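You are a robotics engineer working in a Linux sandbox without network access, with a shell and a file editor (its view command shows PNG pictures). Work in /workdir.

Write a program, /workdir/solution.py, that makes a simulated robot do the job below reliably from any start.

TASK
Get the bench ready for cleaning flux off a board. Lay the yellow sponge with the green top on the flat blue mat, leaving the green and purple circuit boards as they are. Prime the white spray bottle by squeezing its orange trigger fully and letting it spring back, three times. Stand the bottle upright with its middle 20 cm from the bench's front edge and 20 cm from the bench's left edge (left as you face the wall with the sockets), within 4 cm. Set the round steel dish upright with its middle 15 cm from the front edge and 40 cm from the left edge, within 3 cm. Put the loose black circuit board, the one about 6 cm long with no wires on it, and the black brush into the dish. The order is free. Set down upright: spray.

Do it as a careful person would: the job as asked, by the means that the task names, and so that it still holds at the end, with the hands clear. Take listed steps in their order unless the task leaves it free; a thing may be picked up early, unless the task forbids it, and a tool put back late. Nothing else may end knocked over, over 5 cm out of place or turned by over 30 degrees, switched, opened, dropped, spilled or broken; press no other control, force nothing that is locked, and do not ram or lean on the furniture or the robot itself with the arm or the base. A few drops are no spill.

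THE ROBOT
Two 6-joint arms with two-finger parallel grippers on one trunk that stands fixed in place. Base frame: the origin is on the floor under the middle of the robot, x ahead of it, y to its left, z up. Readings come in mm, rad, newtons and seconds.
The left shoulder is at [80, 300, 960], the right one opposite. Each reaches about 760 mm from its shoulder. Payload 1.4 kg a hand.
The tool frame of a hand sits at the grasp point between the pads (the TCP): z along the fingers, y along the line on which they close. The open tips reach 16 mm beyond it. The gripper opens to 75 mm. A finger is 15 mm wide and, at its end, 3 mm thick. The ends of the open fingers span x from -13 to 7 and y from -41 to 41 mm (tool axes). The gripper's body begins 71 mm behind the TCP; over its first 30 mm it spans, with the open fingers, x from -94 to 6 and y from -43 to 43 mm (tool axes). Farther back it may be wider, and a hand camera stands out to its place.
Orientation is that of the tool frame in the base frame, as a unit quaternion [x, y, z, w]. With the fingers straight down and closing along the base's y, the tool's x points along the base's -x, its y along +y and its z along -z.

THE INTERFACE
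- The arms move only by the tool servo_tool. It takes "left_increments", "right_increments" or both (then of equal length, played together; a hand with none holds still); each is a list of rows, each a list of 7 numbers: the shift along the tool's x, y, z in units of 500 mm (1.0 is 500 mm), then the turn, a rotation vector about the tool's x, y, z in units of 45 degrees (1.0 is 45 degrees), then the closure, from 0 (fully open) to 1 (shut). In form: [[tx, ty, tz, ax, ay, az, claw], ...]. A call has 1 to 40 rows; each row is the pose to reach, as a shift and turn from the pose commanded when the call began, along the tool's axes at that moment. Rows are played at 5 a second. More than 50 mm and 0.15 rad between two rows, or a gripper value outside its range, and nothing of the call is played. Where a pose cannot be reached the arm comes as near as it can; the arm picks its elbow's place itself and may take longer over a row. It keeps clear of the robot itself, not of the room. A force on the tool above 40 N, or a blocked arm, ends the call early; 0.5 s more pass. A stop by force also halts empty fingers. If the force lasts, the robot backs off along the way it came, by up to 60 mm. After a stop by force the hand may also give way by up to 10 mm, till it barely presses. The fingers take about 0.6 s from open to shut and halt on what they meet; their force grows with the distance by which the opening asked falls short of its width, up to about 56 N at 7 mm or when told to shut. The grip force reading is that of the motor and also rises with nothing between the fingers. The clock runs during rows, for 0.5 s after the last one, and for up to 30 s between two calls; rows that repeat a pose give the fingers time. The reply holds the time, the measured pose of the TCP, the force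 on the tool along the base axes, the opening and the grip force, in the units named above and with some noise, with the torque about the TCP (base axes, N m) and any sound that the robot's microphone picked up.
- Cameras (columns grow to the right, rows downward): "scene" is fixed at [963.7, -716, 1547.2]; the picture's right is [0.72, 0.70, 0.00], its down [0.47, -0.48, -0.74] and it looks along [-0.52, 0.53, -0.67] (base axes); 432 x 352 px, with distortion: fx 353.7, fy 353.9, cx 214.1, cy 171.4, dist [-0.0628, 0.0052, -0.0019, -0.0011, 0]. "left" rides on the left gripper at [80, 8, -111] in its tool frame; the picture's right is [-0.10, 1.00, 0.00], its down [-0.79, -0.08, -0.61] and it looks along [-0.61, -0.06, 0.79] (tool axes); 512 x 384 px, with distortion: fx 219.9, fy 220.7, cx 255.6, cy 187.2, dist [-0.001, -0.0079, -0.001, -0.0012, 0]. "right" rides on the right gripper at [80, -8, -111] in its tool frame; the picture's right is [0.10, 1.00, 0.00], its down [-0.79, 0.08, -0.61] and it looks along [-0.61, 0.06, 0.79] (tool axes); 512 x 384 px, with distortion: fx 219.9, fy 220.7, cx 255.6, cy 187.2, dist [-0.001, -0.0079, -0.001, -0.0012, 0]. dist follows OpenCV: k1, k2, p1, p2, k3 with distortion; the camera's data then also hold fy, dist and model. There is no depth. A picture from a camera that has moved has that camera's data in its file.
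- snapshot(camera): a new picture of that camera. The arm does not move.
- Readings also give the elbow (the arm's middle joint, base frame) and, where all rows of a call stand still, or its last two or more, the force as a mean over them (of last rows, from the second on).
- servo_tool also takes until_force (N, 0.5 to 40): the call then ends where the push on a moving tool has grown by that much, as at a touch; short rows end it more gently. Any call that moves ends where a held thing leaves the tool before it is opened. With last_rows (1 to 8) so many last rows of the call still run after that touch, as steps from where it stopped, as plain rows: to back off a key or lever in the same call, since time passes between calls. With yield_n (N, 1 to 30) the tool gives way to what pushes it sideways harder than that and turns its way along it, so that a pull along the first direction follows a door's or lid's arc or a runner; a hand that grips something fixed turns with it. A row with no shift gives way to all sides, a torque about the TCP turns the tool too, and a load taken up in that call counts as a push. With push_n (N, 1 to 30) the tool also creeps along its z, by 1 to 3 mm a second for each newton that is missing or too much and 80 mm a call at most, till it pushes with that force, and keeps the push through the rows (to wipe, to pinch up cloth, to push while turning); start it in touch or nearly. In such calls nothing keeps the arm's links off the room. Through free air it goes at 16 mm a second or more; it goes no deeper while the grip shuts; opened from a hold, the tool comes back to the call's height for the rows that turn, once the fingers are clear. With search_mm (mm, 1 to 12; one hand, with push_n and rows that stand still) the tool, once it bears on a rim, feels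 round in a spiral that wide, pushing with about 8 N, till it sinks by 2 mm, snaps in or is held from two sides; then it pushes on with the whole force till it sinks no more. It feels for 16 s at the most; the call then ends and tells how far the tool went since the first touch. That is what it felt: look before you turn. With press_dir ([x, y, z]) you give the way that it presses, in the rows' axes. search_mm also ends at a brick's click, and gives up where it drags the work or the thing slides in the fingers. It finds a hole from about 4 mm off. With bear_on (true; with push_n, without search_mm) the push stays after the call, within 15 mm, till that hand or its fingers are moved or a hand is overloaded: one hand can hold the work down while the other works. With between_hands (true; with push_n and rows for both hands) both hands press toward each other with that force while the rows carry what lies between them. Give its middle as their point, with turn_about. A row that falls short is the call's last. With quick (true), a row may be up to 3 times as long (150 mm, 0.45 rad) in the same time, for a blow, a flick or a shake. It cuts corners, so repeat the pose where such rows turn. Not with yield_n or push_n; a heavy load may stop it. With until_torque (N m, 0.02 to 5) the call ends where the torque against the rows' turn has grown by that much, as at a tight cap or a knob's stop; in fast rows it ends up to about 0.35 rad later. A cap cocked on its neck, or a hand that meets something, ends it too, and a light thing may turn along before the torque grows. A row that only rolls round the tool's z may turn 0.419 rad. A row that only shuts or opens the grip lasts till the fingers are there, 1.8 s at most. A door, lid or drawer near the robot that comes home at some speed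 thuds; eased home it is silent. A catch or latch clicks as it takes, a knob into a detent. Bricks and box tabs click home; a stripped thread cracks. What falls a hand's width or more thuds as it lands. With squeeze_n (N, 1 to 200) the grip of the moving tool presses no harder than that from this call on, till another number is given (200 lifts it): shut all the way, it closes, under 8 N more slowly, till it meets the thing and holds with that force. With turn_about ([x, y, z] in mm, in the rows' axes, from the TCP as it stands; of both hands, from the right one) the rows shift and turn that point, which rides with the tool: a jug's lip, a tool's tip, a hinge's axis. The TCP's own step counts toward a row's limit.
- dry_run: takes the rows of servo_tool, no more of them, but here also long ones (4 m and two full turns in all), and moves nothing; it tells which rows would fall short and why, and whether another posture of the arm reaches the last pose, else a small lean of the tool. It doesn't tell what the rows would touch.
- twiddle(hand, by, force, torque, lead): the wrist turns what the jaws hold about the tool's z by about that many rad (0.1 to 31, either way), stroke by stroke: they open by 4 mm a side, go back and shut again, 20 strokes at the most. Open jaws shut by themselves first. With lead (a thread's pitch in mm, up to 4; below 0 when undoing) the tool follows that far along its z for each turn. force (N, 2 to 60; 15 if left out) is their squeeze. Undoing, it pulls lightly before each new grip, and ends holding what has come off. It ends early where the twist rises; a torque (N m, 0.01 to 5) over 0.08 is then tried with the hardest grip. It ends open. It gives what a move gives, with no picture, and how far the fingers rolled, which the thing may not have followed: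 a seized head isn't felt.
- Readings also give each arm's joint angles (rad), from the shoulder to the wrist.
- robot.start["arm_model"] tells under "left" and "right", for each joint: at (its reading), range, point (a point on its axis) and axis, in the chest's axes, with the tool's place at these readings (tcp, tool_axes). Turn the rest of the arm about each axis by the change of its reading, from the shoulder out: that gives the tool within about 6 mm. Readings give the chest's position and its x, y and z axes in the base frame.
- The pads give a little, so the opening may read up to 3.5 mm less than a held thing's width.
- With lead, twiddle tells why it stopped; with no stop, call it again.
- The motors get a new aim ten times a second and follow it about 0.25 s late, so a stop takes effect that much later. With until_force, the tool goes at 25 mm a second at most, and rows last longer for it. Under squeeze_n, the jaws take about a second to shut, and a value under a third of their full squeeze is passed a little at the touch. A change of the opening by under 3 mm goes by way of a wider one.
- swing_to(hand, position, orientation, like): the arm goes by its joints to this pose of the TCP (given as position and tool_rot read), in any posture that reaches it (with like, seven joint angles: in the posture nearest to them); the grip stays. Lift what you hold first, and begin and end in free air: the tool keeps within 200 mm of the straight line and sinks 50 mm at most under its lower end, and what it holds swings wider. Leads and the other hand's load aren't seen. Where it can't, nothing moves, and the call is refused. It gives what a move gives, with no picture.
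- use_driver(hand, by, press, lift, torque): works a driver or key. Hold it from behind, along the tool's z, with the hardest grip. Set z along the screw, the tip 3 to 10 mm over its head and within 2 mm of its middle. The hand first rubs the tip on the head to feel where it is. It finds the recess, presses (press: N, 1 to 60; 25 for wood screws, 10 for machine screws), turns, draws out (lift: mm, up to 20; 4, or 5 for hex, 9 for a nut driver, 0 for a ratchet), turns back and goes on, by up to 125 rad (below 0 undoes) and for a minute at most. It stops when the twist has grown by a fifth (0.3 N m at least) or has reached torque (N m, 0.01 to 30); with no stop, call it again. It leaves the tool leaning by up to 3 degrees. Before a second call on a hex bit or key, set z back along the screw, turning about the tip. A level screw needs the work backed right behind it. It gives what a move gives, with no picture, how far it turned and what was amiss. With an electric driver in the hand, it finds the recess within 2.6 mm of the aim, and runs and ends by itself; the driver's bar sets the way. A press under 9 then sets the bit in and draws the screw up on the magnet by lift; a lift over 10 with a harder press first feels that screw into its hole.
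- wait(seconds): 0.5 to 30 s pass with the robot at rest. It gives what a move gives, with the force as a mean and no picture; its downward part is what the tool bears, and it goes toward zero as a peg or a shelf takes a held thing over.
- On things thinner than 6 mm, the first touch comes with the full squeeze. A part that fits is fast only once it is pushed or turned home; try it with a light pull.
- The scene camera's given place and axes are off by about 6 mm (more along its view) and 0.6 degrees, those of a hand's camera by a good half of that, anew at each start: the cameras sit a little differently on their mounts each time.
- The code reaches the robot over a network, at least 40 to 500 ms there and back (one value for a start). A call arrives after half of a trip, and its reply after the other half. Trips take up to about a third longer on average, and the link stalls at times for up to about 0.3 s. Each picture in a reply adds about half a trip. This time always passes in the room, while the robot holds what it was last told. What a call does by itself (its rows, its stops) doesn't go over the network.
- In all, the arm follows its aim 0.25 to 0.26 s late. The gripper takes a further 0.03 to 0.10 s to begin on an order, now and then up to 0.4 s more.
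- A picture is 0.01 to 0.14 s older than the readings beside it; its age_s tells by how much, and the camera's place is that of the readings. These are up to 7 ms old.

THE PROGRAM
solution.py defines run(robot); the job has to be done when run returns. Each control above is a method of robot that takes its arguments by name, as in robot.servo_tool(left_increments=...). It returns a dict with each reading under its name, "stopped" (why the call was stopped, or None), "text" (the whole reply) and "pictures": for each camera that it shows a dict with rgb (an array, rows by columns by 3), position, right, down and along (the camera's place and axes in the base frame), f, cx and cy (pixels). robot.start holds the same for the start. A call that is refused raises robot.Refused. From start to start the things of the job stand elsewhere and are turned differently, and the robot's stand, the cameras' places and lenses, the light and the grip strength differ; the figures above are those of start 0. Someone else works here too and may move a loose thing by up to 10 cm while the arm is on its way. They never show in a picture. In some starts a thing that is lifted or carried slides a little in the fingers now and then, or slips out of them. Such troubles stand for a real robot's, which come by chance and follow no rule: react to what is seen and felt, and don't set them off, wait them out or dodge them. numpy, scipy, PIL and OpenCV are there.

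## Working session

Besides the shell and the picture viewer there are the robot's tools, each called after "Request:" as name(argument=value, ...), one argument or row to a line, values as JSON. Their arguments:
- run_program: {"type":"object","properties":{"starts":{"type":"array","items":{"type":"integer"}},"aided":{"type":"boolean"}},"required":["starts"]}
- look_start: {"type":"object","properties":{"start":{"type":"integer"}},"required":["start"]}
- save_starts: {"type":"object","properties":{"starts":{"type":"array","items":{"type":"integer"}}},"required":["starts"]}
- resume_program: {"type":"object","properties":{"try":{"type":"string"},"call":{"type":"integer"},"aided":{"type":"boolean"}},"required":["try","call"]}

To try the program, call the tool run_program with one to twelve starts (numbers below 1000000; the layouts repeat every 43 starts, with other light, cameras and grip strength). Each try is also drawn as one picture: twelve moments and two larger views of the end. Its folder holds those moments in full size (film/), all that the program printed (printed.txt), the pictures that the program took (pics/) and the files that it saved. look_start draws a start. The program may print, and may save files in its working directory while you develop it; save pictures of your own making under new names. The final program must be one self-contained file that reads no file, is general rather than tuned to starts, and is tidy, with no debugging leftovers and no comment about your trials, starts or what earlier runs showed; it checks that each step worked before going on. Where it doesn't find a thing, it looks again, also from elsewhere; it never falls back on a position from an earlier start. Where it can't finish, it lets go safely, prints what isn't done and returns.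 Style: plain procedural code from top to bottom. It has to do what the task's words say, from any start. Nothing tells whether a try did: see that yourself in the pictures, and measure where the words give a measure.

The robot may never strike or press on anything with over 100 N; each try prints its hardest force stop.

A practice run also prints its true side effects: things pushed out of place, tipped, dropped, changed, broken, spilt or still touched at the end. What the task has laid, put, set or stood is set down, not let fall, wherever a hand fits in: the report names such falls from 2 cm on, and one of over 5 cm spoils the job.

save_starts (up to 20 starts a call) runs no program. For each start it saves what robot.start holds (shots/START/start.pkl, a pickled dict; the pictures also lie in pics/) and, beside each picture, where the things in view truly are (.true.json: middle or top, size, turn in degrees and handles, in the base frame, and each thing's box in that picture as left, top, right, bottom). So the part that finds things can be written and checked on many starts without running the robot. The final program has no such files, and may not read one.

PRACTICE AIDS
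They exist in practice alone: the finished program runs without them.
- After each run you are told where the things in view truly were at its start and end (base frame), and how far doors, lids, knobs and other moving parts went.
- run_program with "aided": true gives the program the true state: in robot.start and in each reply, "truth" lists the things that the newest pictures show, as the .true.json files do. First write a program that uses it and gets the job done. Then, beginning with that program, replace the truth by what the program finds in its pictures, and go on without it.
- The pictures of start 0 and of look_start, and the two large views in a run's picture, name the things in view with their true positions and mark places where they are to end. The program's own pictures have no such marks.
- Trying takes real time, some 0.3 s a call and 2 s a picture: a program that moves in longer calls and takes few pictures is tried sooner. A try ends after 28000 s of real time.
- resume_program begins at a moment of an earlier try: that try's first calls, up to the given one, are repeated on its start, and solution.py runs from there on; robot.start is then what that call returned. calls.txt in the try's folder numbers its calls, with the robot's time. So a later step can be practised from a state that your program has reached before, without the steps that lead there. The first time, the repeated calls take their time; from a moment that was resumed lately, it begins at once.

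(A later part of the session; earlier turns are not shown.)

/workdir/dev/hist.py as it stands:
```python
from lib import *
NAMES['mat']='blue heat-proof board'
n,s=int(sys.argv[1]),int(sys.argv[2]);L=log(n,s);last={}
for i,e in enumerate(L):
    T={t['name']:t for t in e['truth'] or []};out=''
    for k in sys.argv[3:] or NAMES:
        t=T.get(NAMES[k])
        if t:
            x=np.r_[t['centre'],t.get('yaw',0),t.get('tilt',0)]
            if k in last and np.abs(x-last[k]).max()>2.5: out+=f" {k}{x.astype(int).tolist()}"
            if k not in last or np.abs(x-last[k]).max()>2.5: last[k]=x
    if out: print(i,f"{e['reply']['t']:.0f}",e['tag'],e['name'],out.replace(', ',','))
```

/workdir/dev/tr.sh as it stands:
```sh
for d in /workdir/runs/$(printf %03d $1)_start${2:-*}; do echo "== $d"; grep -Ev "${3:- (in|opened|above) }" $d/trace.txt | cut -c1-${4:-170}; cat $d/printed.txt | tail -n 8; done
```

Request:
run_program(
  starts=[1,3,4,5,6,7,9,14,18,22,24,26],
  aided=true,
)

```text
start 1: the program ran to its end; ended at 602 s after 274 calls; force stops 0; side effects: none; picture: runs/013_start1/film.png
truly, at the start (base frame, mm): sponge middle [386.0, 40.0, 816.0]; blue heat-proof board middle [675.0, 80.0, 802.0], turned -90.0 degrees; flux remover spray middle [538.0, 329.0, 912.0], turned -29.0 degrees; flux remover spray trigger middle [511.0, 344.0, 980.0], turned to -0.0 degrees (shut 0.0, open 20.0); bench left corner top [500.0, 170.0, 800.0], turned -90.0 degrees; parts dish middle [469.0, -127.0, 821.0], turned -130.0 degrees; spare controller board middle [555.0, -333.0, 806.0], turned 78.0 degrees; flux brush middle [450.0, -417.0, 805.0], turned 105.0 degrees; M3 screw middle [665.0, -214.0, 803.0], turned -160.0 degrees; black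 shrink sleeve middle [745.0, -220.0, 802.0], turned 10.0 degrees; red shrink sleeve middle [770.0, -180.0, 802.0], turned -25.0 degrees; green power board middle [675.0, 120.0, 809.0], turned -84.0 degrees; purple pasted board middle [665.0, 15.0, 806.0], turned -98.0 degrees
truly, at the end (base frame, mm): sponge middle [660.0, 190.0, 820.0]; blue heat-proof board middle [675.0, 80.0, 802.0], turned -90.0 degrees; flux remover spray middle [506.0, 199.0, 912.0], turned 16.0 degrees; flux remover spray trigger middle [477.0, 190.0, 980.0], turned to -0.0 degrees (shut 0.0, open 20.0); bench left corner top [500.0, 170.0, 800.0], turned -90.0 degrees; parts dish middle [473.0, 1.0, 821.0], turned -133.0 degrees; spare controller board middle [454.0, 28.0, 820.0], turned 41.0 degrees; flux brush middle [473.0, 1.0, 838.0], turned -139.0 degrees
truly, parts that move: flux remover spray trigger turns from 0 (shut) to 20 (open) degrees: -0 at the start, -0 to 20 on the way, -0 at the end; station heat dial turns from -80 (shut) to 80 (open) degrees: -80 at the start, -80 to -80 on the way, -80 at the end; station power key slides from 0 (shut) to 2 (open) mm: -0 at the start, -0 to -0 on the way, -0 at the end
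All done.

start 3: the program ran to its end; ended at 525 s after 232 calls; force stops 0; side effects: none; picture: runs/013_start3/film.png
truly, at the start (base frame, mm): sponge middle [399.0, -77.0, 816.0]; blue heat-proof board middle [675.0, -20.0, 802.0], turned -90.0 degrees; flux remover spray middle [468.0, 251.0, 912.0], turned 83.0 degrees; flux remover spray trigger middle [464.0, 221.0, 980.0], turned to -0.0 degrees (shut 0.0, open 20.0); bench left corner top [500.0, 70.0, 800.0], turned -90.0 degrees; parts dish middle [482.0, -259.0, 821.0], turned -82.0 degrees; spare controller board middle [599.0, -238.0, 806.0], turned -91.0 degrees; flux brush middle [505.0, -459.0, 805.0], turned -104.0 degrees; purple pasted board middle [665.0, -85.0, 806.0], turned -98.0 degrees
truly, at the end (base frame, mm): sponge middle [650.0, 95.0, 820.0]; blue heat-proof board middle [675.0, -20.0, 802.0], turned -90.0 degrees; flux remover spray middle [526.0, 91.0, 912.0], turned 54.0 degrees; flux remover spray trigger middle [508.0, 66.0, 980.0], turned to -0.0 degrees (shut 0.0, open 20.0); bench left corner top [500.0, 70.0, 800.0], turned -90.0 degrees; parts dish middle [480.0, -93.0, 821.0], turned -81.0 degrees; spare controller board middle [495.0, -119.0, 820.0], turned -150.0 degrees; flux brush middle [479.0, -93.0, 838.0], turned -140.0 degrees
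truly, parts that move: flux remover spray trigger turns from 0 (shut) to 20 (open) degrees: -0 at the start, -0 to 20 on the way, -0 at the end; station heat dial turns from -80 (shut) to 80 (open) degrees: -80 at the start, -80 to -80 on the way, -80 at the end; fume fan power key slides from 0 (shut) to 2 (open) mm: -0 at the start, -0 to -0 on the way, -0 at the end; station power key slides from 0 (shut) to 2 (open) mm: -0 at the start, -0 to -0 on the way, -0 at the end
All done.

start 4: the program ran to its end; ended at 710 s after 306 calls; force stops 0; side effects: none; picture: runs/013_start4/film.png
truly, at the start (base frame, mm): sponge middle [432.0, 173.0, 816.0]; blue heat-proof board middle [725.0, 80.0, 802.0], turned -90.0 degrees; flux remover spray middle [524.0, 314.0, 912.0], turned -55.0 degrees; flux remover spray trigger middle [507.0, 339.0, 980.0], turned to -0.0 degrees (shut 0.0, open 20.0); bench left corner top [550.0, 170.0, 800.0], turned -90.0 degrees; parts dish middle [535.0, -70.0, 821.0], turned -10.0 degrees; spare controller board middle [721.0, -115.0, 806.0], turned 107.0 degrees; flux brush middle [440.0, -328.0, 805.0], turned 7.0 degrees; black shrink sleeve middle [795.0, -220.0, 802.0], turned 10.0 degrees; red shrink sleeve middle [820.0, -180.0, 802.0], turned -25.0 degrees
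truly, at the end (base frame, mm): sponge middle [710.0, 193.0, 820.0]; blue heat-proof board middle [725.0, 80.0, 802.0], turned -90.0 degrees; flux remover spray middle [562.0, 217.0, 912.0], turned -44.0 degrees; flux remover spray trigger middle [540.0, 238.0, 980.0], turned to -0.0 degrees (shut 0.0, open 20.0); bench left corner top [550.0, 170.0, 800.0], turned -90.0 degrees; parts dish middle [533.0, 7.0, 821.0], turned 1.0 degrees; spare controller board middle [565.0, -11.0, 820.0], turned 62.0 degrees; flux brush middle [533.0, 13.0, 833.0], turned 45.0 degrees
truly, parts that move: flux remover spray trigger turns from 0 (shut) to 20 (open) degrees: -0 at the start, -0 to 20 on the way, -0 at the end; station heat dial turns from -80 (shut) to 80 (open) degrees: -80 at the start, -80 to -80 on the way, -80 at the end
All done.

start 5: the program ran to its end; ended at 1396 s after 602 calls; force stops 0; side effects: none; picture: runs/013_start5/film.png
truly, at the start (base frame, mm): sponge middle [544.0, 121.0, 816.0]; blue heat-proof board middle [725.0, 80.0, 802.0], turned -90.0 degrees; flux remover spray middle [623.0, 321.0, 912.0], turned -111.0 degrees; flux remover spray trigger middle [634.0, 349.0, 980.0], turned to -0.0 degrees (shut 0.0, open 20.0); bench left corner top [550.0, 170.0, 800.0], turned -90.0 degrees; parts dish middle [432.0, -316.0, 821.0], turned 91.0 degrees; spare controller board middle [584.0, -117.0, 806.0], turned 81.0 degrees; flux brush middle [576.0, -426.0, 805.0], turned 73.0 degrees
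truly, at the end (base frame, mm): sponge middle [713.0, 191.0, 820.0]; blue heat-proof board middle [728.0, 79.0, 802.0], turned -91.0 degrees; flux remover spray middle [582.0, 205.0, 912.0], turned -81.0 degrees; flux remover spray trigger middle [577.0, 235.0, 980.0], turned to -0.0 degrees (shut 0.0, open 20.0); bench left corner top [550.0, 170.0, 800.0], turned -90.0 degrees; parts dish middle [526.0, 8.0, 821.0], turned 94.0 degrees; spare controller board middle [513.0, 39.0, 820.0], turned 39.0 degrees; flux brush middle [533.0, 15.0, 832.0], turned 44.0 degrees
truly, parts that move: flux remover spray trigger turns from 0 (shut) to 20 (open) degrees: -0 at the start, -0 to -0 on the way, -0 at the end; station heat dial turns from -80 (shut) to 80 (open) degrees: -80 at the start, -80 to -80 on the way, -80 at the end; station power key slides from 0 (shut) to 2 (open) mm: -0 at the start, -0 to -0 on the way, -0 at the end
Not done: priming the bottle.

start 6: the program ran to its end; ended at 620 s after 323 calls; force stops 0; side effects: none; picture: runs/013_start6/film.png
truly, at the start (base frame, mm): sponge middle [369.0, -20.0, 816.0]; blue heat-proof board middle [675.0, 30.0, 802.0], turned -90.0 degrees; flux remover spray middle [486.0, 179.0, 912.0], turned 6.0 degrees; flux remover spray trigger middle [455.0, 176.0, 980.0], turned to -0.0 degrees (shut 0.0, open 20.0); bench left corner top [500.0, 120.0, 800.0], turned -90.0 degrees; parts dish middle [438.0, -185.0, 821.0], turned -177.0 degrees; spare controller board middle [613.0, -178.0, 806.0], turned 99.0 degrees; flux brush middle [580.0, -359.0, 805.0], turned 117.0 degrees
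truly, at the end (base frame, mm): sponge middle [658.0, 139.0, 820.0]; blue heat-proof board middle [677.0, 30.0, 802.0], turned -91.0 degrees; flux remover spray middle [526.0, 155.0, 912.0], turned -60.0 degrees; flux remover spray trigger middle [511.0, 182.0, 980.0], turned to -0.0 degrees (shut 0.0, open 20.0); bench left corner top [500.0, 120.0, 800.0], turned -90.0 degrees; parts dish middle [481.0, -38.0, 821.0], turned -171.0 degrees; spare controller board middle [501.0, -60.0, 820.0], turned 41.0 degrees; flux brush middle [480.0, -38.0, 838.0], turned -141.0 degrees
truly, parts that move: flux remover spray trigger turns from 0 (shut) to 20 (open) degrees: -0 at the start, -0 to 20 on the way, -0 at the end; station heat dial turns from -80 (shut) to 80 (open) degrees: -80 at the start, -80 to -80 on the way, -80 at the end; station power key slides from 0 (shut) to 2 (open) mm: -0 at the start, -0 to -0 on the way, -0 at the end
All done.

start 7: the program ran to its end; ended at 1565 s after 702 calls; force stops 0; side effects: none; picture: runs/013_start7/film.png
truly, at the start (base frame, mm): sponge middle [445.0, 123.0, 816.0]; blue heat-proof board middle [675.0, 80.0, 802.0], turned -90.0 degrees; flux remover spray middle [442.0, 285.0, 912.0], turned 100.0 degrees; flux remover spray trigger middle [447.0, 254.0, 980.0], turned to -0.0 degrees (shut 0.0, open 20.0); bench left corner top [500.0, 170.0, 800.0], turned -90.0 degrees; parts dish middle [413.0, -163.0, 821.0], turned -1.0 degrees; spare controller board middle [566.0, -312.0, 806.0], turned 72.0 degrees; flux brush middle [475.0, -411.0, 805.0], turned 85.0 degrees
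truly, at the end (base frame, mm): sponge middle [712.0, -35.0, 820.0]; blue heat-proof board middle [684.0, 80.0, 802.0], turned -87.0 degrees; flux remover spray middle [524.0, 201.0, 912.0], turned 0.0 degrees; flux remover spray trigger middle [493.0, 201.0, 980.0], turned to -0.0 degrees (shut 0.0, open 20.0); bench left corner top [500.0, 170.0, 800.0], turned -90.0 degrees; parts dish middle [485.0, 9.0, 821.0], turned 0.0 degrees; spare controller board middle [468.0, 39.0, 820.0], turned 40.0 degrees; flux brush middle [483.0, 11.0, 838.0], turned -150.0 degrees
truly, parts that move: flux remover spray trigger turns from 0 (shut) to 20 (open) degrees: -0 at the start, -0 to 20 on the way, -0 at the end; station heat dial turns from -80 (shut) to 80 (open) degrees: -80 at the start, -80 to -80 on the way, -80 at the end; station power key slides from 0 (shut) to 2 (open) mm: -0 at the start, -0 to -0 on the way, -0 at the end
All done.

start 9: the program ran to its end; ended at 502 s after 246 calls; force stops 0; side effects: none; picture: runs/013_start9/film.png
truly, at the start (base frame, mm): sponge middle [461.0, -27.0, 816.0]; blue heat-proof board middle [675.0, 30.0, 802.0], turned -90.0 degrees; flux remover spray middle [385.0, 211.0, 912.0], turned 15.0 degrees; flux remover spray trigger middle [355.0, 203.0, 980.0], turned to -0.0 degrees (shut 0.0, open 20.0); bench left corner top [500.0, 120.0, 800.0], turned -90.0 degrees; parts dish middle [435.0, -262.0, 821.0], turned -160.0 degrees; spare controller board middle [577.0, -264.0, 806.0], turned 92.0 degrees; flux brush middle [507.0, -518.0, 805.0], turned 16.0 degrees
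truly, at the end (base frame, mm): sponge middle [662.0, 137.0, 820.0]; blue heat-proof board middle [675.0, 30.0, 802.0], turned -90.0 degrees; flux remover spray middle [512.0, 150.0, 912.0], turned -4.0 degrees; flux remover spray trigger middle [481.0, 152.0, 980.0], turned to -0.0 degrees (shut 0.0, open 20.0); bench left corner top [500.0, 120.0, 800.0], turned -90.0 degrees; parts dish middle [479.0, -39.0, 821.0], turned -154.0 degrees; spare controller board middle [498.0, -68.0, 820.0], turned 30.0 degrees; flux brush middle [480.0, -39.0, 837.0], turned 29.0 degrees
truly, parts that move: flux remover spray trigger turns from 0 (shut) to 20 (open) degrees: -0 at the start, -0 to 20 on the way, -0 at the end; station heat dial turns from -80 (shut) to 80 (open) degrees: -80 at the start, -80 to -80 on the way, -80 at the end; station power key slides from 0 (shut) to 2 (open) mm: -0 at the start, -0 to -0 on the way, -0 at the end
All done.

start 14: the program ran to its end; ended at 2526 s after 956 calls; force stops 0; side effects: none; picture: runs/013_start14/film.png
truly, at the start (base frame, mm): sponge middle [361.0, 132.0, 816.0]; blue heat-proof board middle [675.0, 80.0, 802.0], turned -90.0 degrees; flux remover spray middle [437.0, 303.0, 912.0], turned -91.0 degrees; flux remover spray trigger middle [437.0, 334.0, 980.0], turned to -0.0 degrees (shut 0.0, open 20.0); bench left corner top [500.0, 170.0, 800.0], turned -90.0 degrees; parts dish middle [412.0, -134.0, 821.0], turned -129.0 degrees; spare controller board middle [579.0, -154.0, 806.0], turned 119.0 degrees; flux brush middle [512.0, -404.0, 805.0], turned 88.0 degrees; black shrink sleeve middle [745.0, -220.0, 802.0], turned 10.0 degrees; red shrink sleeve middle [770.0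, -180.0, 802.0], turned -25.0 degrees; purple pasted board middle [665.0, 15.0, 806.0], turned -98.0 degrees
truly, at the end (base frame, mm): sponge middle [630.0, 71.0, 837.0]; blue heat-proof board middle [675.0, 80.0, 802.0], turned -90.0 degrees; flux remover spray middle [532.0, 216.0, 912.0], turned -78.0 degrees; flux remover spray trigger middle [525.0, 246.0, 980.0], turned to -0.0 degrees (shut 0.0, open 20.0); bench left corner top [500.0, 170.0, 800.0], turned -90.0 degrees; parts dish middle [483.0, 5.0, 821.0], turned -121.0 degrees; spare controller board middle [461.0, 24.0, 820.0], turned 50.0 degrees; flux brush middle [481.0, 6.0, 838.0], turned -130.0 degrees
truly, parts that move: flux remover spray trigger turns from 0 (shut) to 20 (open) degrees: -0 at the start, -0 to 20 on the way, -0 at the end; station heat dial turns from -80 (shut) to 80 (open) degrees: -80 at the start, -80 to -80 on the way, -80 at the end; hot plate power key slides from 0 (shut) to 2 (open) mm: -0 at the start, -0 to -0 on the way, -0 at the end; station power key slides from 0 (shut) to 2 (open) mm: -0 at the start, -0 to -0 on the way, -0 at the end; fume fan power key slides from 0 (shut) to 2 (open) mm: -0 at the start, -0 to -0 on the way, -0 at the end
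Not done: laying the sponge on the mat.

start 18: the program ran to its end; ended at 1473 s after 597 calls; force stops 0; side effects: spray tipped; pasted board was pushed out of place; power board was pushed out of place; spray was dropped, not set down; picture: runs/013_start18/film.png
truly, at the start (base frame, mm): sponge middle [529.0, -13.0, 816.0]; blue heat-proof board middle [721.0, -18.0, 802.0], turned 92.0 degrees; flux remover spray middle [507.0, 229.0, 912.0], turned -94.0 degrees; flux remover spray trigger middle [509.0, 260.0, 980.0], turned to -0.0 degrees (shut 0.0, open 20.0); bench left corner top [550.0, 120.0, 800.0], turned -90.0 degrees; parts dish middle [504.0, -197.0, 821.0], turned -133.0 degrees; spare controller board middle [643.0, -220.0, 806.0], turned -74.0 degrees; flux brush middle [543.0, -428.0, 805.0], turned -179.0 degrees
truly, at the end (base frame, mm): sponge middle [776.0, -25.0, 820.0]; blue heat-proof board middle [721.0, -17.0, 802.0], turned 92.0 degrees; flux remover spray middle [810.0, -252.0, 824.0], turned -158.0 degrees; flux remover spray trigger middle [864.0, -304.0, 820.0], turned to -0.0 degrees (shut 0.0, open 20.0); bench left corner top [550.0, 120.0, 800.0], turned -90.0 degrees; parts dish middle [528.0, -37.0, 821.0], turned -131.0 degrees; spare controller board middle [507.0, -17.0, 820.0], turned -130.0 degrees; flux brush middle [543.0, -428.0, 805.0], turned -179.0 degrees
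truly, parts that move: flux remover spray trigger turns from 0 (shut) to 20 (open) degrees: -0 at the start, -0 to 20 on the way, -0 at the end; station heat dial turns from -80 (shut) to 80 (open) degrees: -80 at the start, -80 to -80 on the way, -80 at the end; station power key slides from 0 (shut) to 2 (open) mm: -0 at the start, -0 to -0 on the way, -0 at the end
Not done: laying the sponge on the mat; standing the bottle at its place; putting the brush into the dish.

start 22: the program ran to its end; ended at 1252 s after 489 calls; force stops 0; side effects: none; picture: runs/013_start22/film.png
truly, at the start (base frame, mm): sponge middle [557.0, -10.0, 816.0]; blue heat-proof board middle [731.0, 72.0, 802.0], turned 90.0 degrees; flux remover spray middle [588.0, 227.0, 912.0], turned 75.0 degrees; flux remover spray trigger middle [580.0, 197.0, 980.0], turned to -0.0 degrees (shut 0.0, open 20.0); bench left corner top [550.0, 120.0, 800.0], turned -90.0 degrees; parts dish middle [518.0, -238.0, 821.0], turned 47.0 degrees; spare controller board middle [711.0, -132.0, 806.0], turned -47.0 degrees; flux brush middle [452.0, -423.0, 805.0], turned 153.0 degrees
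truly, at the end (base frame, mm): sponge middle [687.0, 95.0, 837.0]; blue heat-proof board middle [737.0, 73.0, 802.0], turned 91.0 degrees; flux remover spray middle [574.0, 142.0, 912.0], turned 59.0 degrees; flux remover spray trigger middle [558.0, 116.0, 980.0], turned to -0.0 degrees (shut 0.0, open 20.0); bench left corner top [550.0, 120.0, 800.0], turned -90.0 degrees; parts dish middle [526.0, -44.0, 821.0], turned 60.0 degrees; spare controller board middle [520.0, -2.0, 820.0], turned 7.0 degrees; flux brush middle [525.0, -42.0, 838.0], turned 169.0 degrees
truly, parts that move: flux remover spray trigger turns from 0 (shut) to 20 (open) degrees: -0 at the start, -0 to 20 on the way, -0 at the end; station heat dial turns from -80 (shut) to 80 (open) degrees: -80 at the start, -80 to -80 on the way, -80 at the end; station power key slides from 0 (shut) to 2 (open) mm: -0 at the start, -0 to -0 on the way, -0 at the end
Not done: laying the sponge on the mat.

start 24: the program ran to its end; ended at 671 s after 325 calls; force stops 0; side effects: none; picture: runs/013_start24/film.png
truly, at the start (base frame, mm): sponge middle [546.0, 44.0, 816.0]; blue heat-proof board middle [725.0, -20.0, 802.0], turned -90.0 degrees; flux remover spray middle [567.0, 160.0, 912.0], turned -172.0 degrees; flux remover spray trigger middle [598.0, 164.0, 980.0], turned to -0.0 degrees (shut 0.0, open 20.0); bench left corner top [550.0, 70.0, 800.0], turned -90.0 degrees; parts dish middle [481.0, -225.0, 821.0], turned 22.0 degrees; spare controller board middle [625.0, -238.0, 806.0], turned 10.0 degrees; flux brush middle [568.0, -438.0, 805.0], turned -36.0 degrees; iron cord middle [805.0, 252.0, 806.0]; green power board middle [725.0, 20.0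, 809.0], turned -84.0 degrees
truly, at the end (base frame, mm): sponge middle [699.0, 88.0, 820.0]; blue heat-proof board middle [731.0, -20.0, 802.0], turned -91.0 degrees; flux remover spray middle [578.0, 125.0, 912.0], turned -93.0 degrees; flux remover spray trigger middle [580.0, 156.0, 980.0], turned to -0.0 degrees (shut 0.0, open 20.0); bench left corner top [550.0, 70.0, 800.0], turned -90.0 degrees; parts dish middle [527.0, -91.0, 821.0], turned 23.0 degrees; spare controller board middle [521.0, -56.0, 820.0], turned 19.0 degrees; flux brush middle [528.0, -88.0, 838.0], turned 19.0 degrees
truly, parts that move: flux remover spray trigger turns from 0 (shut) to 20 (open) degrees: -0 at the start, -0 to 20 on the way, -0 at the end; station heat dial turns from -80 (shut) to 80 (open) degrees: -80 at the start, -80 to -80 on the way, -80 at the end
All done.

start 26: the program ran to its end; ended at 840 s after 360 calls; force stops 0; side effects: none; picture: runs/013_start26/film.png
truly, at the start (base frame, mm): sponge middle [519.0, 33.0, 816.0]; blue heat-proof board middle [675.0, 30.0, 802.0], turned -90.0 degrees; flux remover spray middle [552.0, 276.0, 912.0], turned -3.0 degrees; flux remover spray trigger middle [521.0, 278.0, 980.0], turned to -0.0 degrees (shut 0.0, open 20.0); bench left corner top [500.0, 120.0, 800.0], turned -90.0 degrees; parts dish middle [428.0, -168.0, 821.0], turned -57.0 degrees; spare controller board middle [576.0, -379.0, 806.0], turned 72.0 degrees; flux brush middle [442.0, -394.0, 805.0], turned 73.0 degrees
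truly, at the end (base frame, mm): sponge middle [658.0, 141.0, 820.0]; blue heat-proof board middle [677.0, 30.0, 802.0], turned -89.0 degrees; flux remover spray middle [519.0, 143.0, 912.0], turned 37.0 degrees; flux remover spray trigger middle [495.0, 125.0, 980.0], turned to -0.0 degrees (shut 0.0, open 20.0); bench left corner top [500.0, 120.0, 800.0], turned -90.0 degrees; parts dish middle [485.0, -42.0, 821.0], turned -52.0 degrees; spare controller board middle [503.0, -70.0, 820.0], turned 31.0 degrees; flux brush middle [487.0, -36.0, 831.0], turned 49.0 degrees
truly, parts that move: flux remover spray trigger turns from 0 (shut) to 20 (open) degrees: -0 at the start, -0 to 20 on the way, -0 at the end; station heat dial turns from -80 (shut) to 80 (open) degrees: -80 at the start, -80 to -80 on the way, -80 at the end; fume fan power key slides from 0 (shut) to 2 (open) mm: -0 at the start, -0 to -0 on the way, -0 at the end; station power key slides from 0 (shut) to 2 (open) mm: -0 at the start, -0 to -0 on the way, -0 at the end
All done.
```

```bash
cd /workdir; sh dev/tr.sh 13 5 ' (in|opened|above|check|seg|calibration|dish \[) ' 130 | head -48; sh dev/tr.sh 13 18 ' (in|opened|above|check|calibration) ' 190 | head -50
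```

```text
== /workdir/runs/013_start5
91 move sponge left [541.  127.8   2. ] [703.9 196.1   3.3] 5.10 0.80 64 29.00
113 hover sponge [ 1.8 -3.5 -0. ]
116 hover sponge [-0.5 -3.1 -0. ]
122 grip True 51.70 4.80 [-1.4  0.8 -1.8]
137 carried True 48.00 [0.4 0.1 0.2]
147 down [  8.4  -2.8 -11.6] [3.9 0.1 3.6]
161 move bottle left [618.3 318.6   1.3] [575.6 199.8   1.3] 1.81 1.35 31 33.00
180 fit [1.8 0.9 0. ] 0.8876068
182 fit [-0.3 -0.5 -0. ] 0.9393241
190 grip True 32.40 55.00 [ 0.2 -0.6 -0.7]
200 carried True 32.40 [-1.3  0.7 -2. ]
210 down [  0.8   0.3 -21.4] [ 0.5 -0.1 -0.6]
220 prime left 1.50
237 fit [0.3 0.5 0. ] 0.40484703
237 not seen bottle
259 prime left 1.50
269 fit [ 0.7  1.9 -0. ] 0.38551745
269 not seen bottle
292 prime left 1.50
302 fit [1.8 1.5 0. ] 0.41582814
302 not seen bottle
325 prime left 1.50
335 fit [1.2 1.3 0. ] 0.43255726
335 not seen bottle
357 prime left 1.50
367 fit [ 0.7  1.8 -0. ] 0.37069106
367 not seen bottle
390 move dish right [ 431.8 -313.9   -0. ] [527.2   4.6   0. ] 0.00 0.30 3 39.00
402 hover dish [-1.8  0.1  0. ]
408 hover dish [-1.5 -1.6  0. ]
414 grip True 4.20 54.80 [ 1.3 -1.  -0.3]
424 carried True 4.10 [ 0.1 -0.1  0.6]
431 down [  1.4   1.8 -15.6] [-0.7  1.5  2.8]
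451 move board right [ 586.3 -115.3    1.5] [501.9  35.7   0.7] 1.43 0.70 29 58.00
462 hover board [-3.7 -0.5 -0.1]
468 hover board [-0.5  1.7 -0. ]
476 grip True 28.30 26.90 [ 1.9  0.1 -3.1]
487 carried True 28.30 [-0.9  1.3 -1.2]
487 dish [-1.3 -0.2  0. ]
498 down [  6.8   4.9 -10. ] [-0.9 -0.5  3.9]
526 move brush right [ 572.6 -421.7    1.3] [521.5  12.1   0.5] 2.00 0.80 9 58.00
538 hover brush [ 1.8 -1.2  3. ]
565 move brush right [ 574.4 -422.9    4.3] [521.4  12.2   3.7] 1.58 0.70 9 58.00
577 hover brush [ 0.3 -1.7 -3.1]
603 move brush right [ 574.8 -424.6    1.3] [521.4  12.    0.7] 2.55 0.80 9 58.00
615 hover brush [-0.3  2.9  3.1]
641 move brush right [ 574.5 -421.7    4.3] [521.5  12.1   3.8] 2.36 0.70 9 58.00
== /workdir/runs/013_start18
100 move sponge left [535.6 -12.2   1.8] [670.3  78.4   3. ] 6.14 0.80 64 20.00
126 hover sponge [ 1.2 -2.2 -0. ]
131 hover sponge [-2.1 -2.6 -0. ]
140 grip True 51.70 4.20 [ 0.3 -0.6 -0.9]
147   seg [-4.5  0.7 -6.8] 51.70 [559.  11. 842.] sponge [553.   7. 829.] yNone tNone
150   seg [ 0.5 -0.3  4.2] 51.70 [594.  31. 853.] sponge [589.  27. 841.] yNone tNone
155   seg [-2.3  1.4 -4.1] 51.70 [621.  53. 845.] sponge [617.  49. 833.] yNone tNone
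158   seg [ 0.1 -1.5  2.1] 51.70 [654.  71. 851.] sponge [651.  68. 839.] yNone tNone
160   seg [ 1.2 -0.7  0.9] 51.70 [666.  79. 850.] sponge [663.  76. 838.] yNone tNone
160 carried True 51.70 [ 1.2 -0.7  0.9]
167 down [  6.1  -2.2 -11.6] [ 0.3 -0.2  4.5]
182 move bottle right [513.3 225.9   1.5] [585.9 149.5   1.3] 0.33 1.40 22 33.00
205 fit [ 4.5  3.2 -0. ] 0.9091603
209 fit [-0.1  0.3 -0. ] 0.91512585
216 grip True 23.60 50.80 [ 1.2 -0.1 -0.9]
223   seg [ -0.7  -0.6 -14.1] 23.60 [ 567.  168. 1027.] bottle [554. 171. 928.] y-103.0 t3
226   seg [-2.1 -0.3  7. ] 23.60 [ 584.  149. 1048.] bottle [574. 155. 949.] y-105.0 t0
229 carried True 23.60 [-1.9  1.2  7.2]
240 down [  0.2   0.5 -19.2] [ 7.2  4.4 -0.9]
252 prime left 1.50
271 fit [ 0.8 -1.  -0. ] 0.8728136
277 fit [0.1 0.4 0. ] 0.8899769
287 trigger 51.20 29.30 [20.] [-0.4 -2.6 -1.8]
288   half 59.90 8.00 [3.7]
290   open [-0.]
294 trigger 50.90 28.10 [20.] [-0.3 -3.7 -1.4]
295   half 59.30 8.00 [4.4]
297   open [-0.]
300 trigger 51.00 28.30 [20.] [-0.1 -3.7 -2.1]
301   half 59.40 7.50 [4.3]
303   open [-0.]
318 move dish right [ 509.7 -197.    -0.4] [538.1 -45.9   5.8] 0.02 0.30 3 30.00
331 hover dish [5.7 3.1 0. ]
336 hover dish [-0.4 -2.4  0. ]
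346 grip True 2.70 50.70 [ 3.8 -2.4  0.1]
351   seg [-1.2  3.6  2. ] 2.30 [457. -85. 867.] dish [516. -95. 851.] y-129.0 t3
354   seg [ 0.  -0.5 -0.4] 2.30 [469. -26. 865.] dish [528. -40. 848.] y-132.0 t3
354 carried True 2.30 [ 0.  -0.5 -0.4]
366 down [  1.2   0.8 -17.3] [2.5 2.7 1.9]
378 move board right [ 652.1 -214.1    1.8] [510.  -17.7   0.9] 1.70 0.70 52 58.00
390 hover board [-4.  -4.5  0. ]
393 hover board [-1.9 -3.8  0. ]
400 grip True 51.00 26.80 [ 0.8  0.2 -0.9]
407   seg [-1.1 -3.  -1.6] 51.00 [ 611. -178.  838.] board [ 611. -180.  825.] y-87.0 t0
409   seg [-0.2 -2.  -1.3] 51.00 [ 580. -129.  876.] board [ 581. -135.  863.] y-100.0 t0
411   seg [ 0.4 -1.2  2.3] 51.00 [550. -81. 879.] dish [528. -37. 821.] y-131.0 t0 board [551. -88. 868.] y-113.0 t0
414   seg [ 0.8 -0.3  3. ] 51.00 [519. -32. 842.] dish [528. -37. 821.] y-131.0 t0 board [518. -41. 830.] y-126.0 t0
415   seg [ 1.3 -1.6  1.6] 51.00 [509. -17. 841.] dish [528. -37. 821.] y-131.0 t0 board [509. -27. 830.] y-131.0 t0
416 carried True 51.00 [0.2 0.2 0.1]
```

```bash
cd /workdir; sh dev/tr.sh 13 18 ' (in|opened|above|calibration|seg|dish \[|half|open|fit|hover) ' 150 | tail -n +24 | sed 's/check bottle/ck b/' | head -36; cd dev; python3 hist.py 13 18 sponge bottle green purple | cut -c1-150 | head -20
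```

```text
494 move board right [ 659.5 -213.8    1.8] [509.8 -17.6   0.9] 2.51 0.70 52 58.00
509 grip True 51.30 27.60 [ 0.8 -0.5 -1.3]
525 carried True 51.30 [-2.4  0.2  0.2]
525 dish [-1.4  6.9  0. ]
533 down [ 1.6  0.3 -9.2] [3.2 3.4 4.2]
557 move brush right [ 549.  -426.     3.2] [533.5 -37.7   4. ] 1.20 0.40 9 58.00
562 not seen brush
585 move brush left [544.6 362.1   0. ] [533.5 -37.7   0.3] 3.58 0.80 9 58.00
596 not seen brush
616 move brush left [483.9 361.2   0. ] [ 478.8 -211.2    5.2] 6.37 0.87 9 58.00
652 grip True 0.00 9.80 [-0.5  0.5  0.3]
672 move bottle left [591.1 160.5   1.4] [637.  194.5   1.6] 5.11 1.35 31 33.00
726 grip True 32.20 50.80 [-0.2  0.1  0.5]
734 carried True 32.40 [ 0.  -0.8 -0. ]
745 down [ 4.5 -0.3 -6.8] [ 0.7 -0.3 -0.9]
767 move bottle left [595.9 177.9   0.8] [637.  194.5   0.5] 3.42 1.40 22 33.00
799 move bottle right [596.5 174.8   1. ] [ 598.8 -210.7    1. ] 5.09 1.40 22 71.00
824 grip True 24.00 51.20 [ 0.8  0.8 -0.5]
845 carried True 23.90 [ 0.6 -1.8 -1.3]
852 down [ 2.3  0.5 -9.3] [ 1.7 -1.6  0.8]
874 move brush left [489.9 361.7   3.1] [533.4 -37.8   3.5] 4.07 0.80 9 58.00
905 move bottle right [ 605.7 -211.6    1.1] [583.6 150.7   0.8] 0.13 1.20 22 71.00
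931 grip True 24.00 51.00 [ 0.8  0.7 -5.5]
951 carried True 24.00 [ -1.1  -1.  -14.5]
963 down [  1.4   1.5 -24. ] [9.2 6.9 0.5]
986 move bottle left [589.1 156.    0.8] [677.  194.7   0.5] 4.41 1.20 22 33.00
1031 move brush left [478.7 361.1   0. ] [ 478.8 -211.2    5.2] 7.91 0.87 9 58.00
1070 move brush left [476.  361.1   0. ] [ 478.8 -211.2    5.2] 8.68 0.87 9 58.00
1107 grip True 0.10 10.00 [ 1.1 -0.6  0.1]
1126 move brush left [474.  366.5   0.1] [ 478.8 -211.2    5.2] 8.84 0.87 9 58.00
1171 move bottle right [587.4 154.7   0.8] [ 598.8 -210.7    1. ] 5.01 1.40 22 61.00
1209 grip True 23.90 50.70 [ 1.4 -0.1  1.2]
1228 carried False 0.10 [0. 0. 0.]
1268 move brush left [488.4 361.3   3.1] [533.5 -37.7   3.5] 4.87 0.80 9 58.00
1299 move brush left [491.6 361.2   3.1] [533.4 -37.7   3.5] 5.44 0.80 9 58.00
1356 move bottle right [ 608.1 -368.3    0.1] [582.4 153.    0.3] 0.97 1.40 22 61.00
24 160 held sponge left  sponge[663,76,838,0,0]
25 173 left sponge left  sponge[667,75,820,0,0]
30 229 held bottle right  bottle[575,155,950,-105,0]
31 246 left bottle right  bottle[584,162,912,-105,0]
36 283 priming left  bottle[585,161,913,-102,1]
37 290 priming left  bottle[584,163,913,-99,1]
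38 297 priming left  bottle[583,163,912,-96,0]
39 303 priming left  bottle[584,166,913,-96,0]
73 734 held bottle left  bottle[634,198,930,-87,6]
74 752 left bottle left  bottle[595,181,912,-128,0]
83 845 held bottle right  bottle[591,-211,933,-120,1]
84 859 left bottle right  bottle[602,-206,912,-120,0]
93 951 held bottle right  bottle[580,151,942,-136,1]
94 969 left bottle right  bottle[587,160,912,-136,0]
114 1228 held bottle right  sponge[777,-27,820,0,0] bottle[817,-252,830,-152,97] green[753,-109,809,67,0] purple[809,-13,802,90,0]
115 1235 left bottle right  bottle[810,-252,824,-158,92]
```

View /workdir/runs/013_start18/film.png

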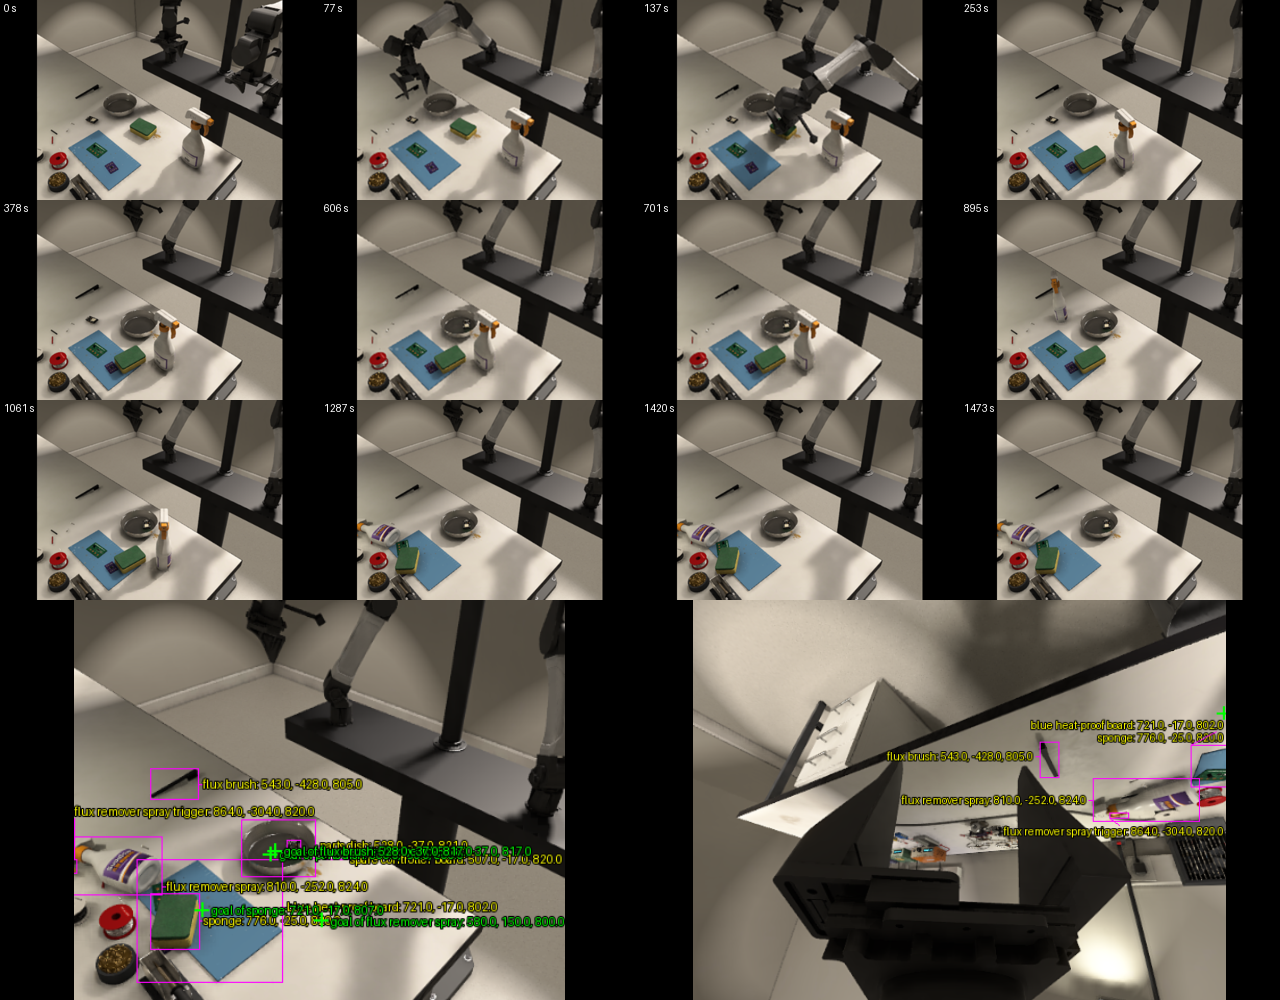

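```bash
cd /workdir; awk '($1>=415 && $1<494)||($1>=1209 && $1<1240)' runs/013_start18/trace.txt | grep -v check | cut -c1-200; for s in 14 22 7; do sh dev/tr.sh 13 $s ' (in|opened|above|calibration|dish \[|half|open|fit|check|seg|trigger) ' 120 | head -22; (cd dev; python3 hist.py 13 $s sponge mat green purple| cut -c1-150 | head -8); done
```

```text
415   seg [ 1.3 -1.6  1.6] 51.00 [509. -17. 841.] dish [528. -37. 821.] y-131.0 t0 board [509. -27. 830.] y-131.0 t0
416 carried True 51.00 [0.2 0.2 0.1]
416 dish [ 167.7 -160.7    0. ]
421   seg [ 0.9  0.6 -4.3] 51.00 [540. -63. 873.] dish [528. -37. 821.] y-131.0 t0 board [539. -69. 860.] y-117.0 t1
424   seg [-3.7  0.9 -0.7] 51.00 [ 566. -111.  876.] board [ 566. -114.  864.] y-103.0 t1
426   seg [-3.8  0.3  2.8] 51.00 [ 598. -159.  846.] board [ 597. -159.  834.] y-90.0 t0
431   seg [4.7 1.2 8.1] 51.00 [ 638. -206.  847.] board [ 638. -203.  835.] y-77.0 t1
434   seg [ 0.9 -1.3 -0.5] 51.00 [ 644. -225.  839.] board [ 644. -221.  826.] y-73.0 t0
437 above [ 0.5 -1.3  0.1] [0.4 0.5 2.6]
441 down [ 7.1  0.1 -8.8] [2.1 0.3 2.9]
442 opened [  5.6  -0.1 -12.8] [-3.   1.4  3.9]
467 in dish board 0.25107038
482 in dish board 0.4595173
1209 grip True 23.90 50.70 [ 1.4 -0.1  1.2]
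1216   seg [ -4.7  -2.  -22.4] 23.80 [ 639.   91. 1047.] bottle [629.  97. 919.] y-133.0 t13 sponge [692.  52. 820.] yNone tNone
1221   seg [-1.   2.1  1.3] 23.80 [ 677.   26. 1070.] bottle [672.  37. 944.] y-131.0 t17 sponge [742.   4. 820.] yNone tNone
1224   seg [ 2.1 -1.1 -3.2] 23.80 [ 686.  -47. 1054.] bottle [684. -34. 926.] y-128.0 t17
1226   seg [ 2.  -3.4  0.6] 23.80 [ 663. -120. 1051.] bottle [ 662. -105.  924.] y-126.0 t18
1228 stopped: stopped in row 7 (right hand): the held thing left the tool; the commanded pose is now the measured one
1228   seg [0. 0. 0.] 0.10 [ 625. -177. 1084.]
1228 carried False 0.10 [0. 0. 0.]
1230 opened [ 0.3 -1.1  0.2] [-1.4 -0.6  0.4]
== /workdir/runs/013_start14
93 move sponge left [350.1 134.7   1.7] [650.3 196.    3.3] 5.01 0.55 64 29.00
115 hover sponge [ 5.3 -0.   0. ]
120 hover sponge [-0.1 -0.4 -0. ]
129 grip True 48.80 4.10 [-0.5  0.3  0. ]
146 carried True 47.70 [ -3.5   1.7 -11.5]
155 down [ 2.6 -1.6 -9.8] [0.8 0.2 2.9]
166 search sponge
182 move sponge left [656.1 184.2  -2.5] [614.2 334.9   2.1] 4.47 0.80 64 38.00
199 hover sponge [-0.1 11.7 -0.5]
210 search sponge
226 move sponge left [654.3 183.8  -2.5] [614.2 334.9   2.1] 5.26 0.80 64 38.00
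244 hover sponge [-0.2 12.5 -0.4]
249 hover sponge [-0.6 -0.7 -0. ]
258 grip True 53.00 4.30 [-0.1  0.9 -2.8]
270 carried True 49.30 [-0.1 -1.7 -0.4]
276 down [  1.6  -0.6 -11.8] [-0.1  0.9  4. ]
287 move sponge left [612.6 333.8   2.1] [614.2 334.9   2.1] 7.17 0.87 64 20.00
307 hover sponge [ 1.6 -1.6 -0. ]
312 hover sponge [ 2.8 -5.7 -0. ]
320 grip True 52.60 5.00 [-0.3  0.4  0.2]
323 carried True 52.60 [ 0.6 -0.1  1.3]
24 146 held sponge left  sponge[648,190,829,0,0]
25 160 left sponge left  sponge[655,187,820,0,0]
33 270 held sponge left  sponge[619,327,836,0,0]
34 281 left sponge left  sponge[618,329,816,0,0]
38 323 held sponge left  sponge[617,335,838,0,0]
39 336 left sponge left  sponge[618,335,816,0,0]
43 388 held sponge left  sponge[644,191,846,0,0]
44 404 left sponge left  sponge[650,188,820,0,0]
== /workdir/runs/013_start22
90 move sponge right [555.4  -3.3   0.6] [709.7 -42.2   0.2] 6.92 0.87 64 29.00
110 hover sponge [-0.2 -1.1  0. ]
115 hover sponge [-0.9 -1.  -0. ]
123 grip True 47.00 4.60 [3.3 1.4 2. ]
135 carried True 45.60 [0.4 0.2 0.8]
146 down [10.   4.5 -9.9] [4.  0.7 3.1]
158 move sponge right [719.7 -38.    0.2] [464.3 286.2   1. ] 9.86 0.87 64 29.00
175 hover sponge [-0.1 -1.2 -0. ]
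181 hover sponge [-1.4  0.2 -0. ]
190 grip True 46.50 4.30 [ 1.3 -1.9 -2.6]
210 carried True 46.50 [-1.5  0.6  1.1]
218 down [  3.3   6.6 -14.3] [1.4 1.5 3. ]
233 move sponge left [470.8 300.3   1.1] [672.5 101.5   0.4] 6.22 0.87 64 29.00
244 hover sponge [-1.5 -2.1 -0. ]
249 hover sponge [-0.2  2.3  0. ]
260 grip True 28.20 4.40 [-0.   0.1 -3.1]
280 carried True 28.20 [ 0.4 -0.1 -0.9]
290 down [  8.4  -2.2 -13.5] [ 5.3 -1.6  3. ]
307 search sponge
323 move sponge left [707.3  97.4   0.2] [464.3 286.2   0. ] 10.19 0.87 64 29.00
334 not seen sponge
24 135 held sponge right  sponge[712,-49,843,0,0]
25 152 left sponge right  sponge[721,-46,820,0,0] mat[734,74,802,91,0] green[734,34,809,97,0]
29 210 held sponge right  sponge[471,284,839,0,0]
30 223 left sponge right  sponge[474,290,816,0,0]
34 280 held sponge left  sponge[677,95,863,0,0]
35 296 left sponge left  sponge[687,95,837,0,0] mat[737,73,802,91,0] green[737,33,809,96,0] purple[746,138,806,83,0]
== /workdir/runs/013_start7
106 move bottle right [441.3 298.6   4.9] [ 583.3 -157.2    4.7] 7.37 1.50 31 33.00
154 grip True 32.60 59.00 [ 1.9 -1.  -0.4]
186 carried False 32.40 [0. 0. 0.]
223 down [ 0.7 -0.1 -0.6] [-0.8  0.1  2.3]
252 move bottle right [432.5 298.1   4.9] [ 583.3 -157.2    4.7] 8.18 1.50 31 33.00
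284 blocked [  0.1  -1.9 -11.4]
298 move bottle right [430.9 296.3   4.8] [ 583.3 -157.2    4.7] 8.96 1.50 31 33.00
336 grip True 32.30 58.70 [ 2.2 -1.1 -0.2]
368 carried False 32.20 [0. 0. 0.]
404 move sponge right [445.2 129.1   1.4] [622.6  48.6   1.1] 5.62 0.87 64 29.00
454 hover sponge [-0.6 -1.9  0.1]
461 hover sponge [-1.   0.2  0. ]
470 grip True 51.00 4.60 [ 0.7  1.9 -1.5]
480 carried True 47.60 [ 0.2 -0.2  1.4]
490 down [  5.5   3.1 -10. ] [-0.8 -0.4  3.2]
503 search sponge
521 move sponge right [626.3  53.6   1. ] [630.2 144.6   0.9] 8.34 0.87 64 29.00
542 hover sponge [-1.4 -1.5  0. ]
548 hover sponge [ 1.8 -2.3 -0. ]
558 grip True 44.50 3.40 [3.  1.1 1.2]
569 carried False 37.70 [-13.3 -11.1 -45.8]
25 186 held bottle right  mat[681,79,802,-88,0] green[680,119,809,-82,0] purple[672,14,806,-96,0]
39 480 held sponge right  sponge[617,44,845,0,0]
40 496 left sponge right  sponge[623,47,820,0,0]
45 569 held sponge right  sponge[615,131,822,0,0]
46 594 left sponge right  sponge[626,49,820,0,0]
51 668 held sponge right  sponge[700,-38,879,0,0]
52 685 left sponge right  sponge[712,-35,820,0,0] mat[684,80,802,-87,0] green[684,122,809,-82,0] purple[676,15,806,-96,0]
```

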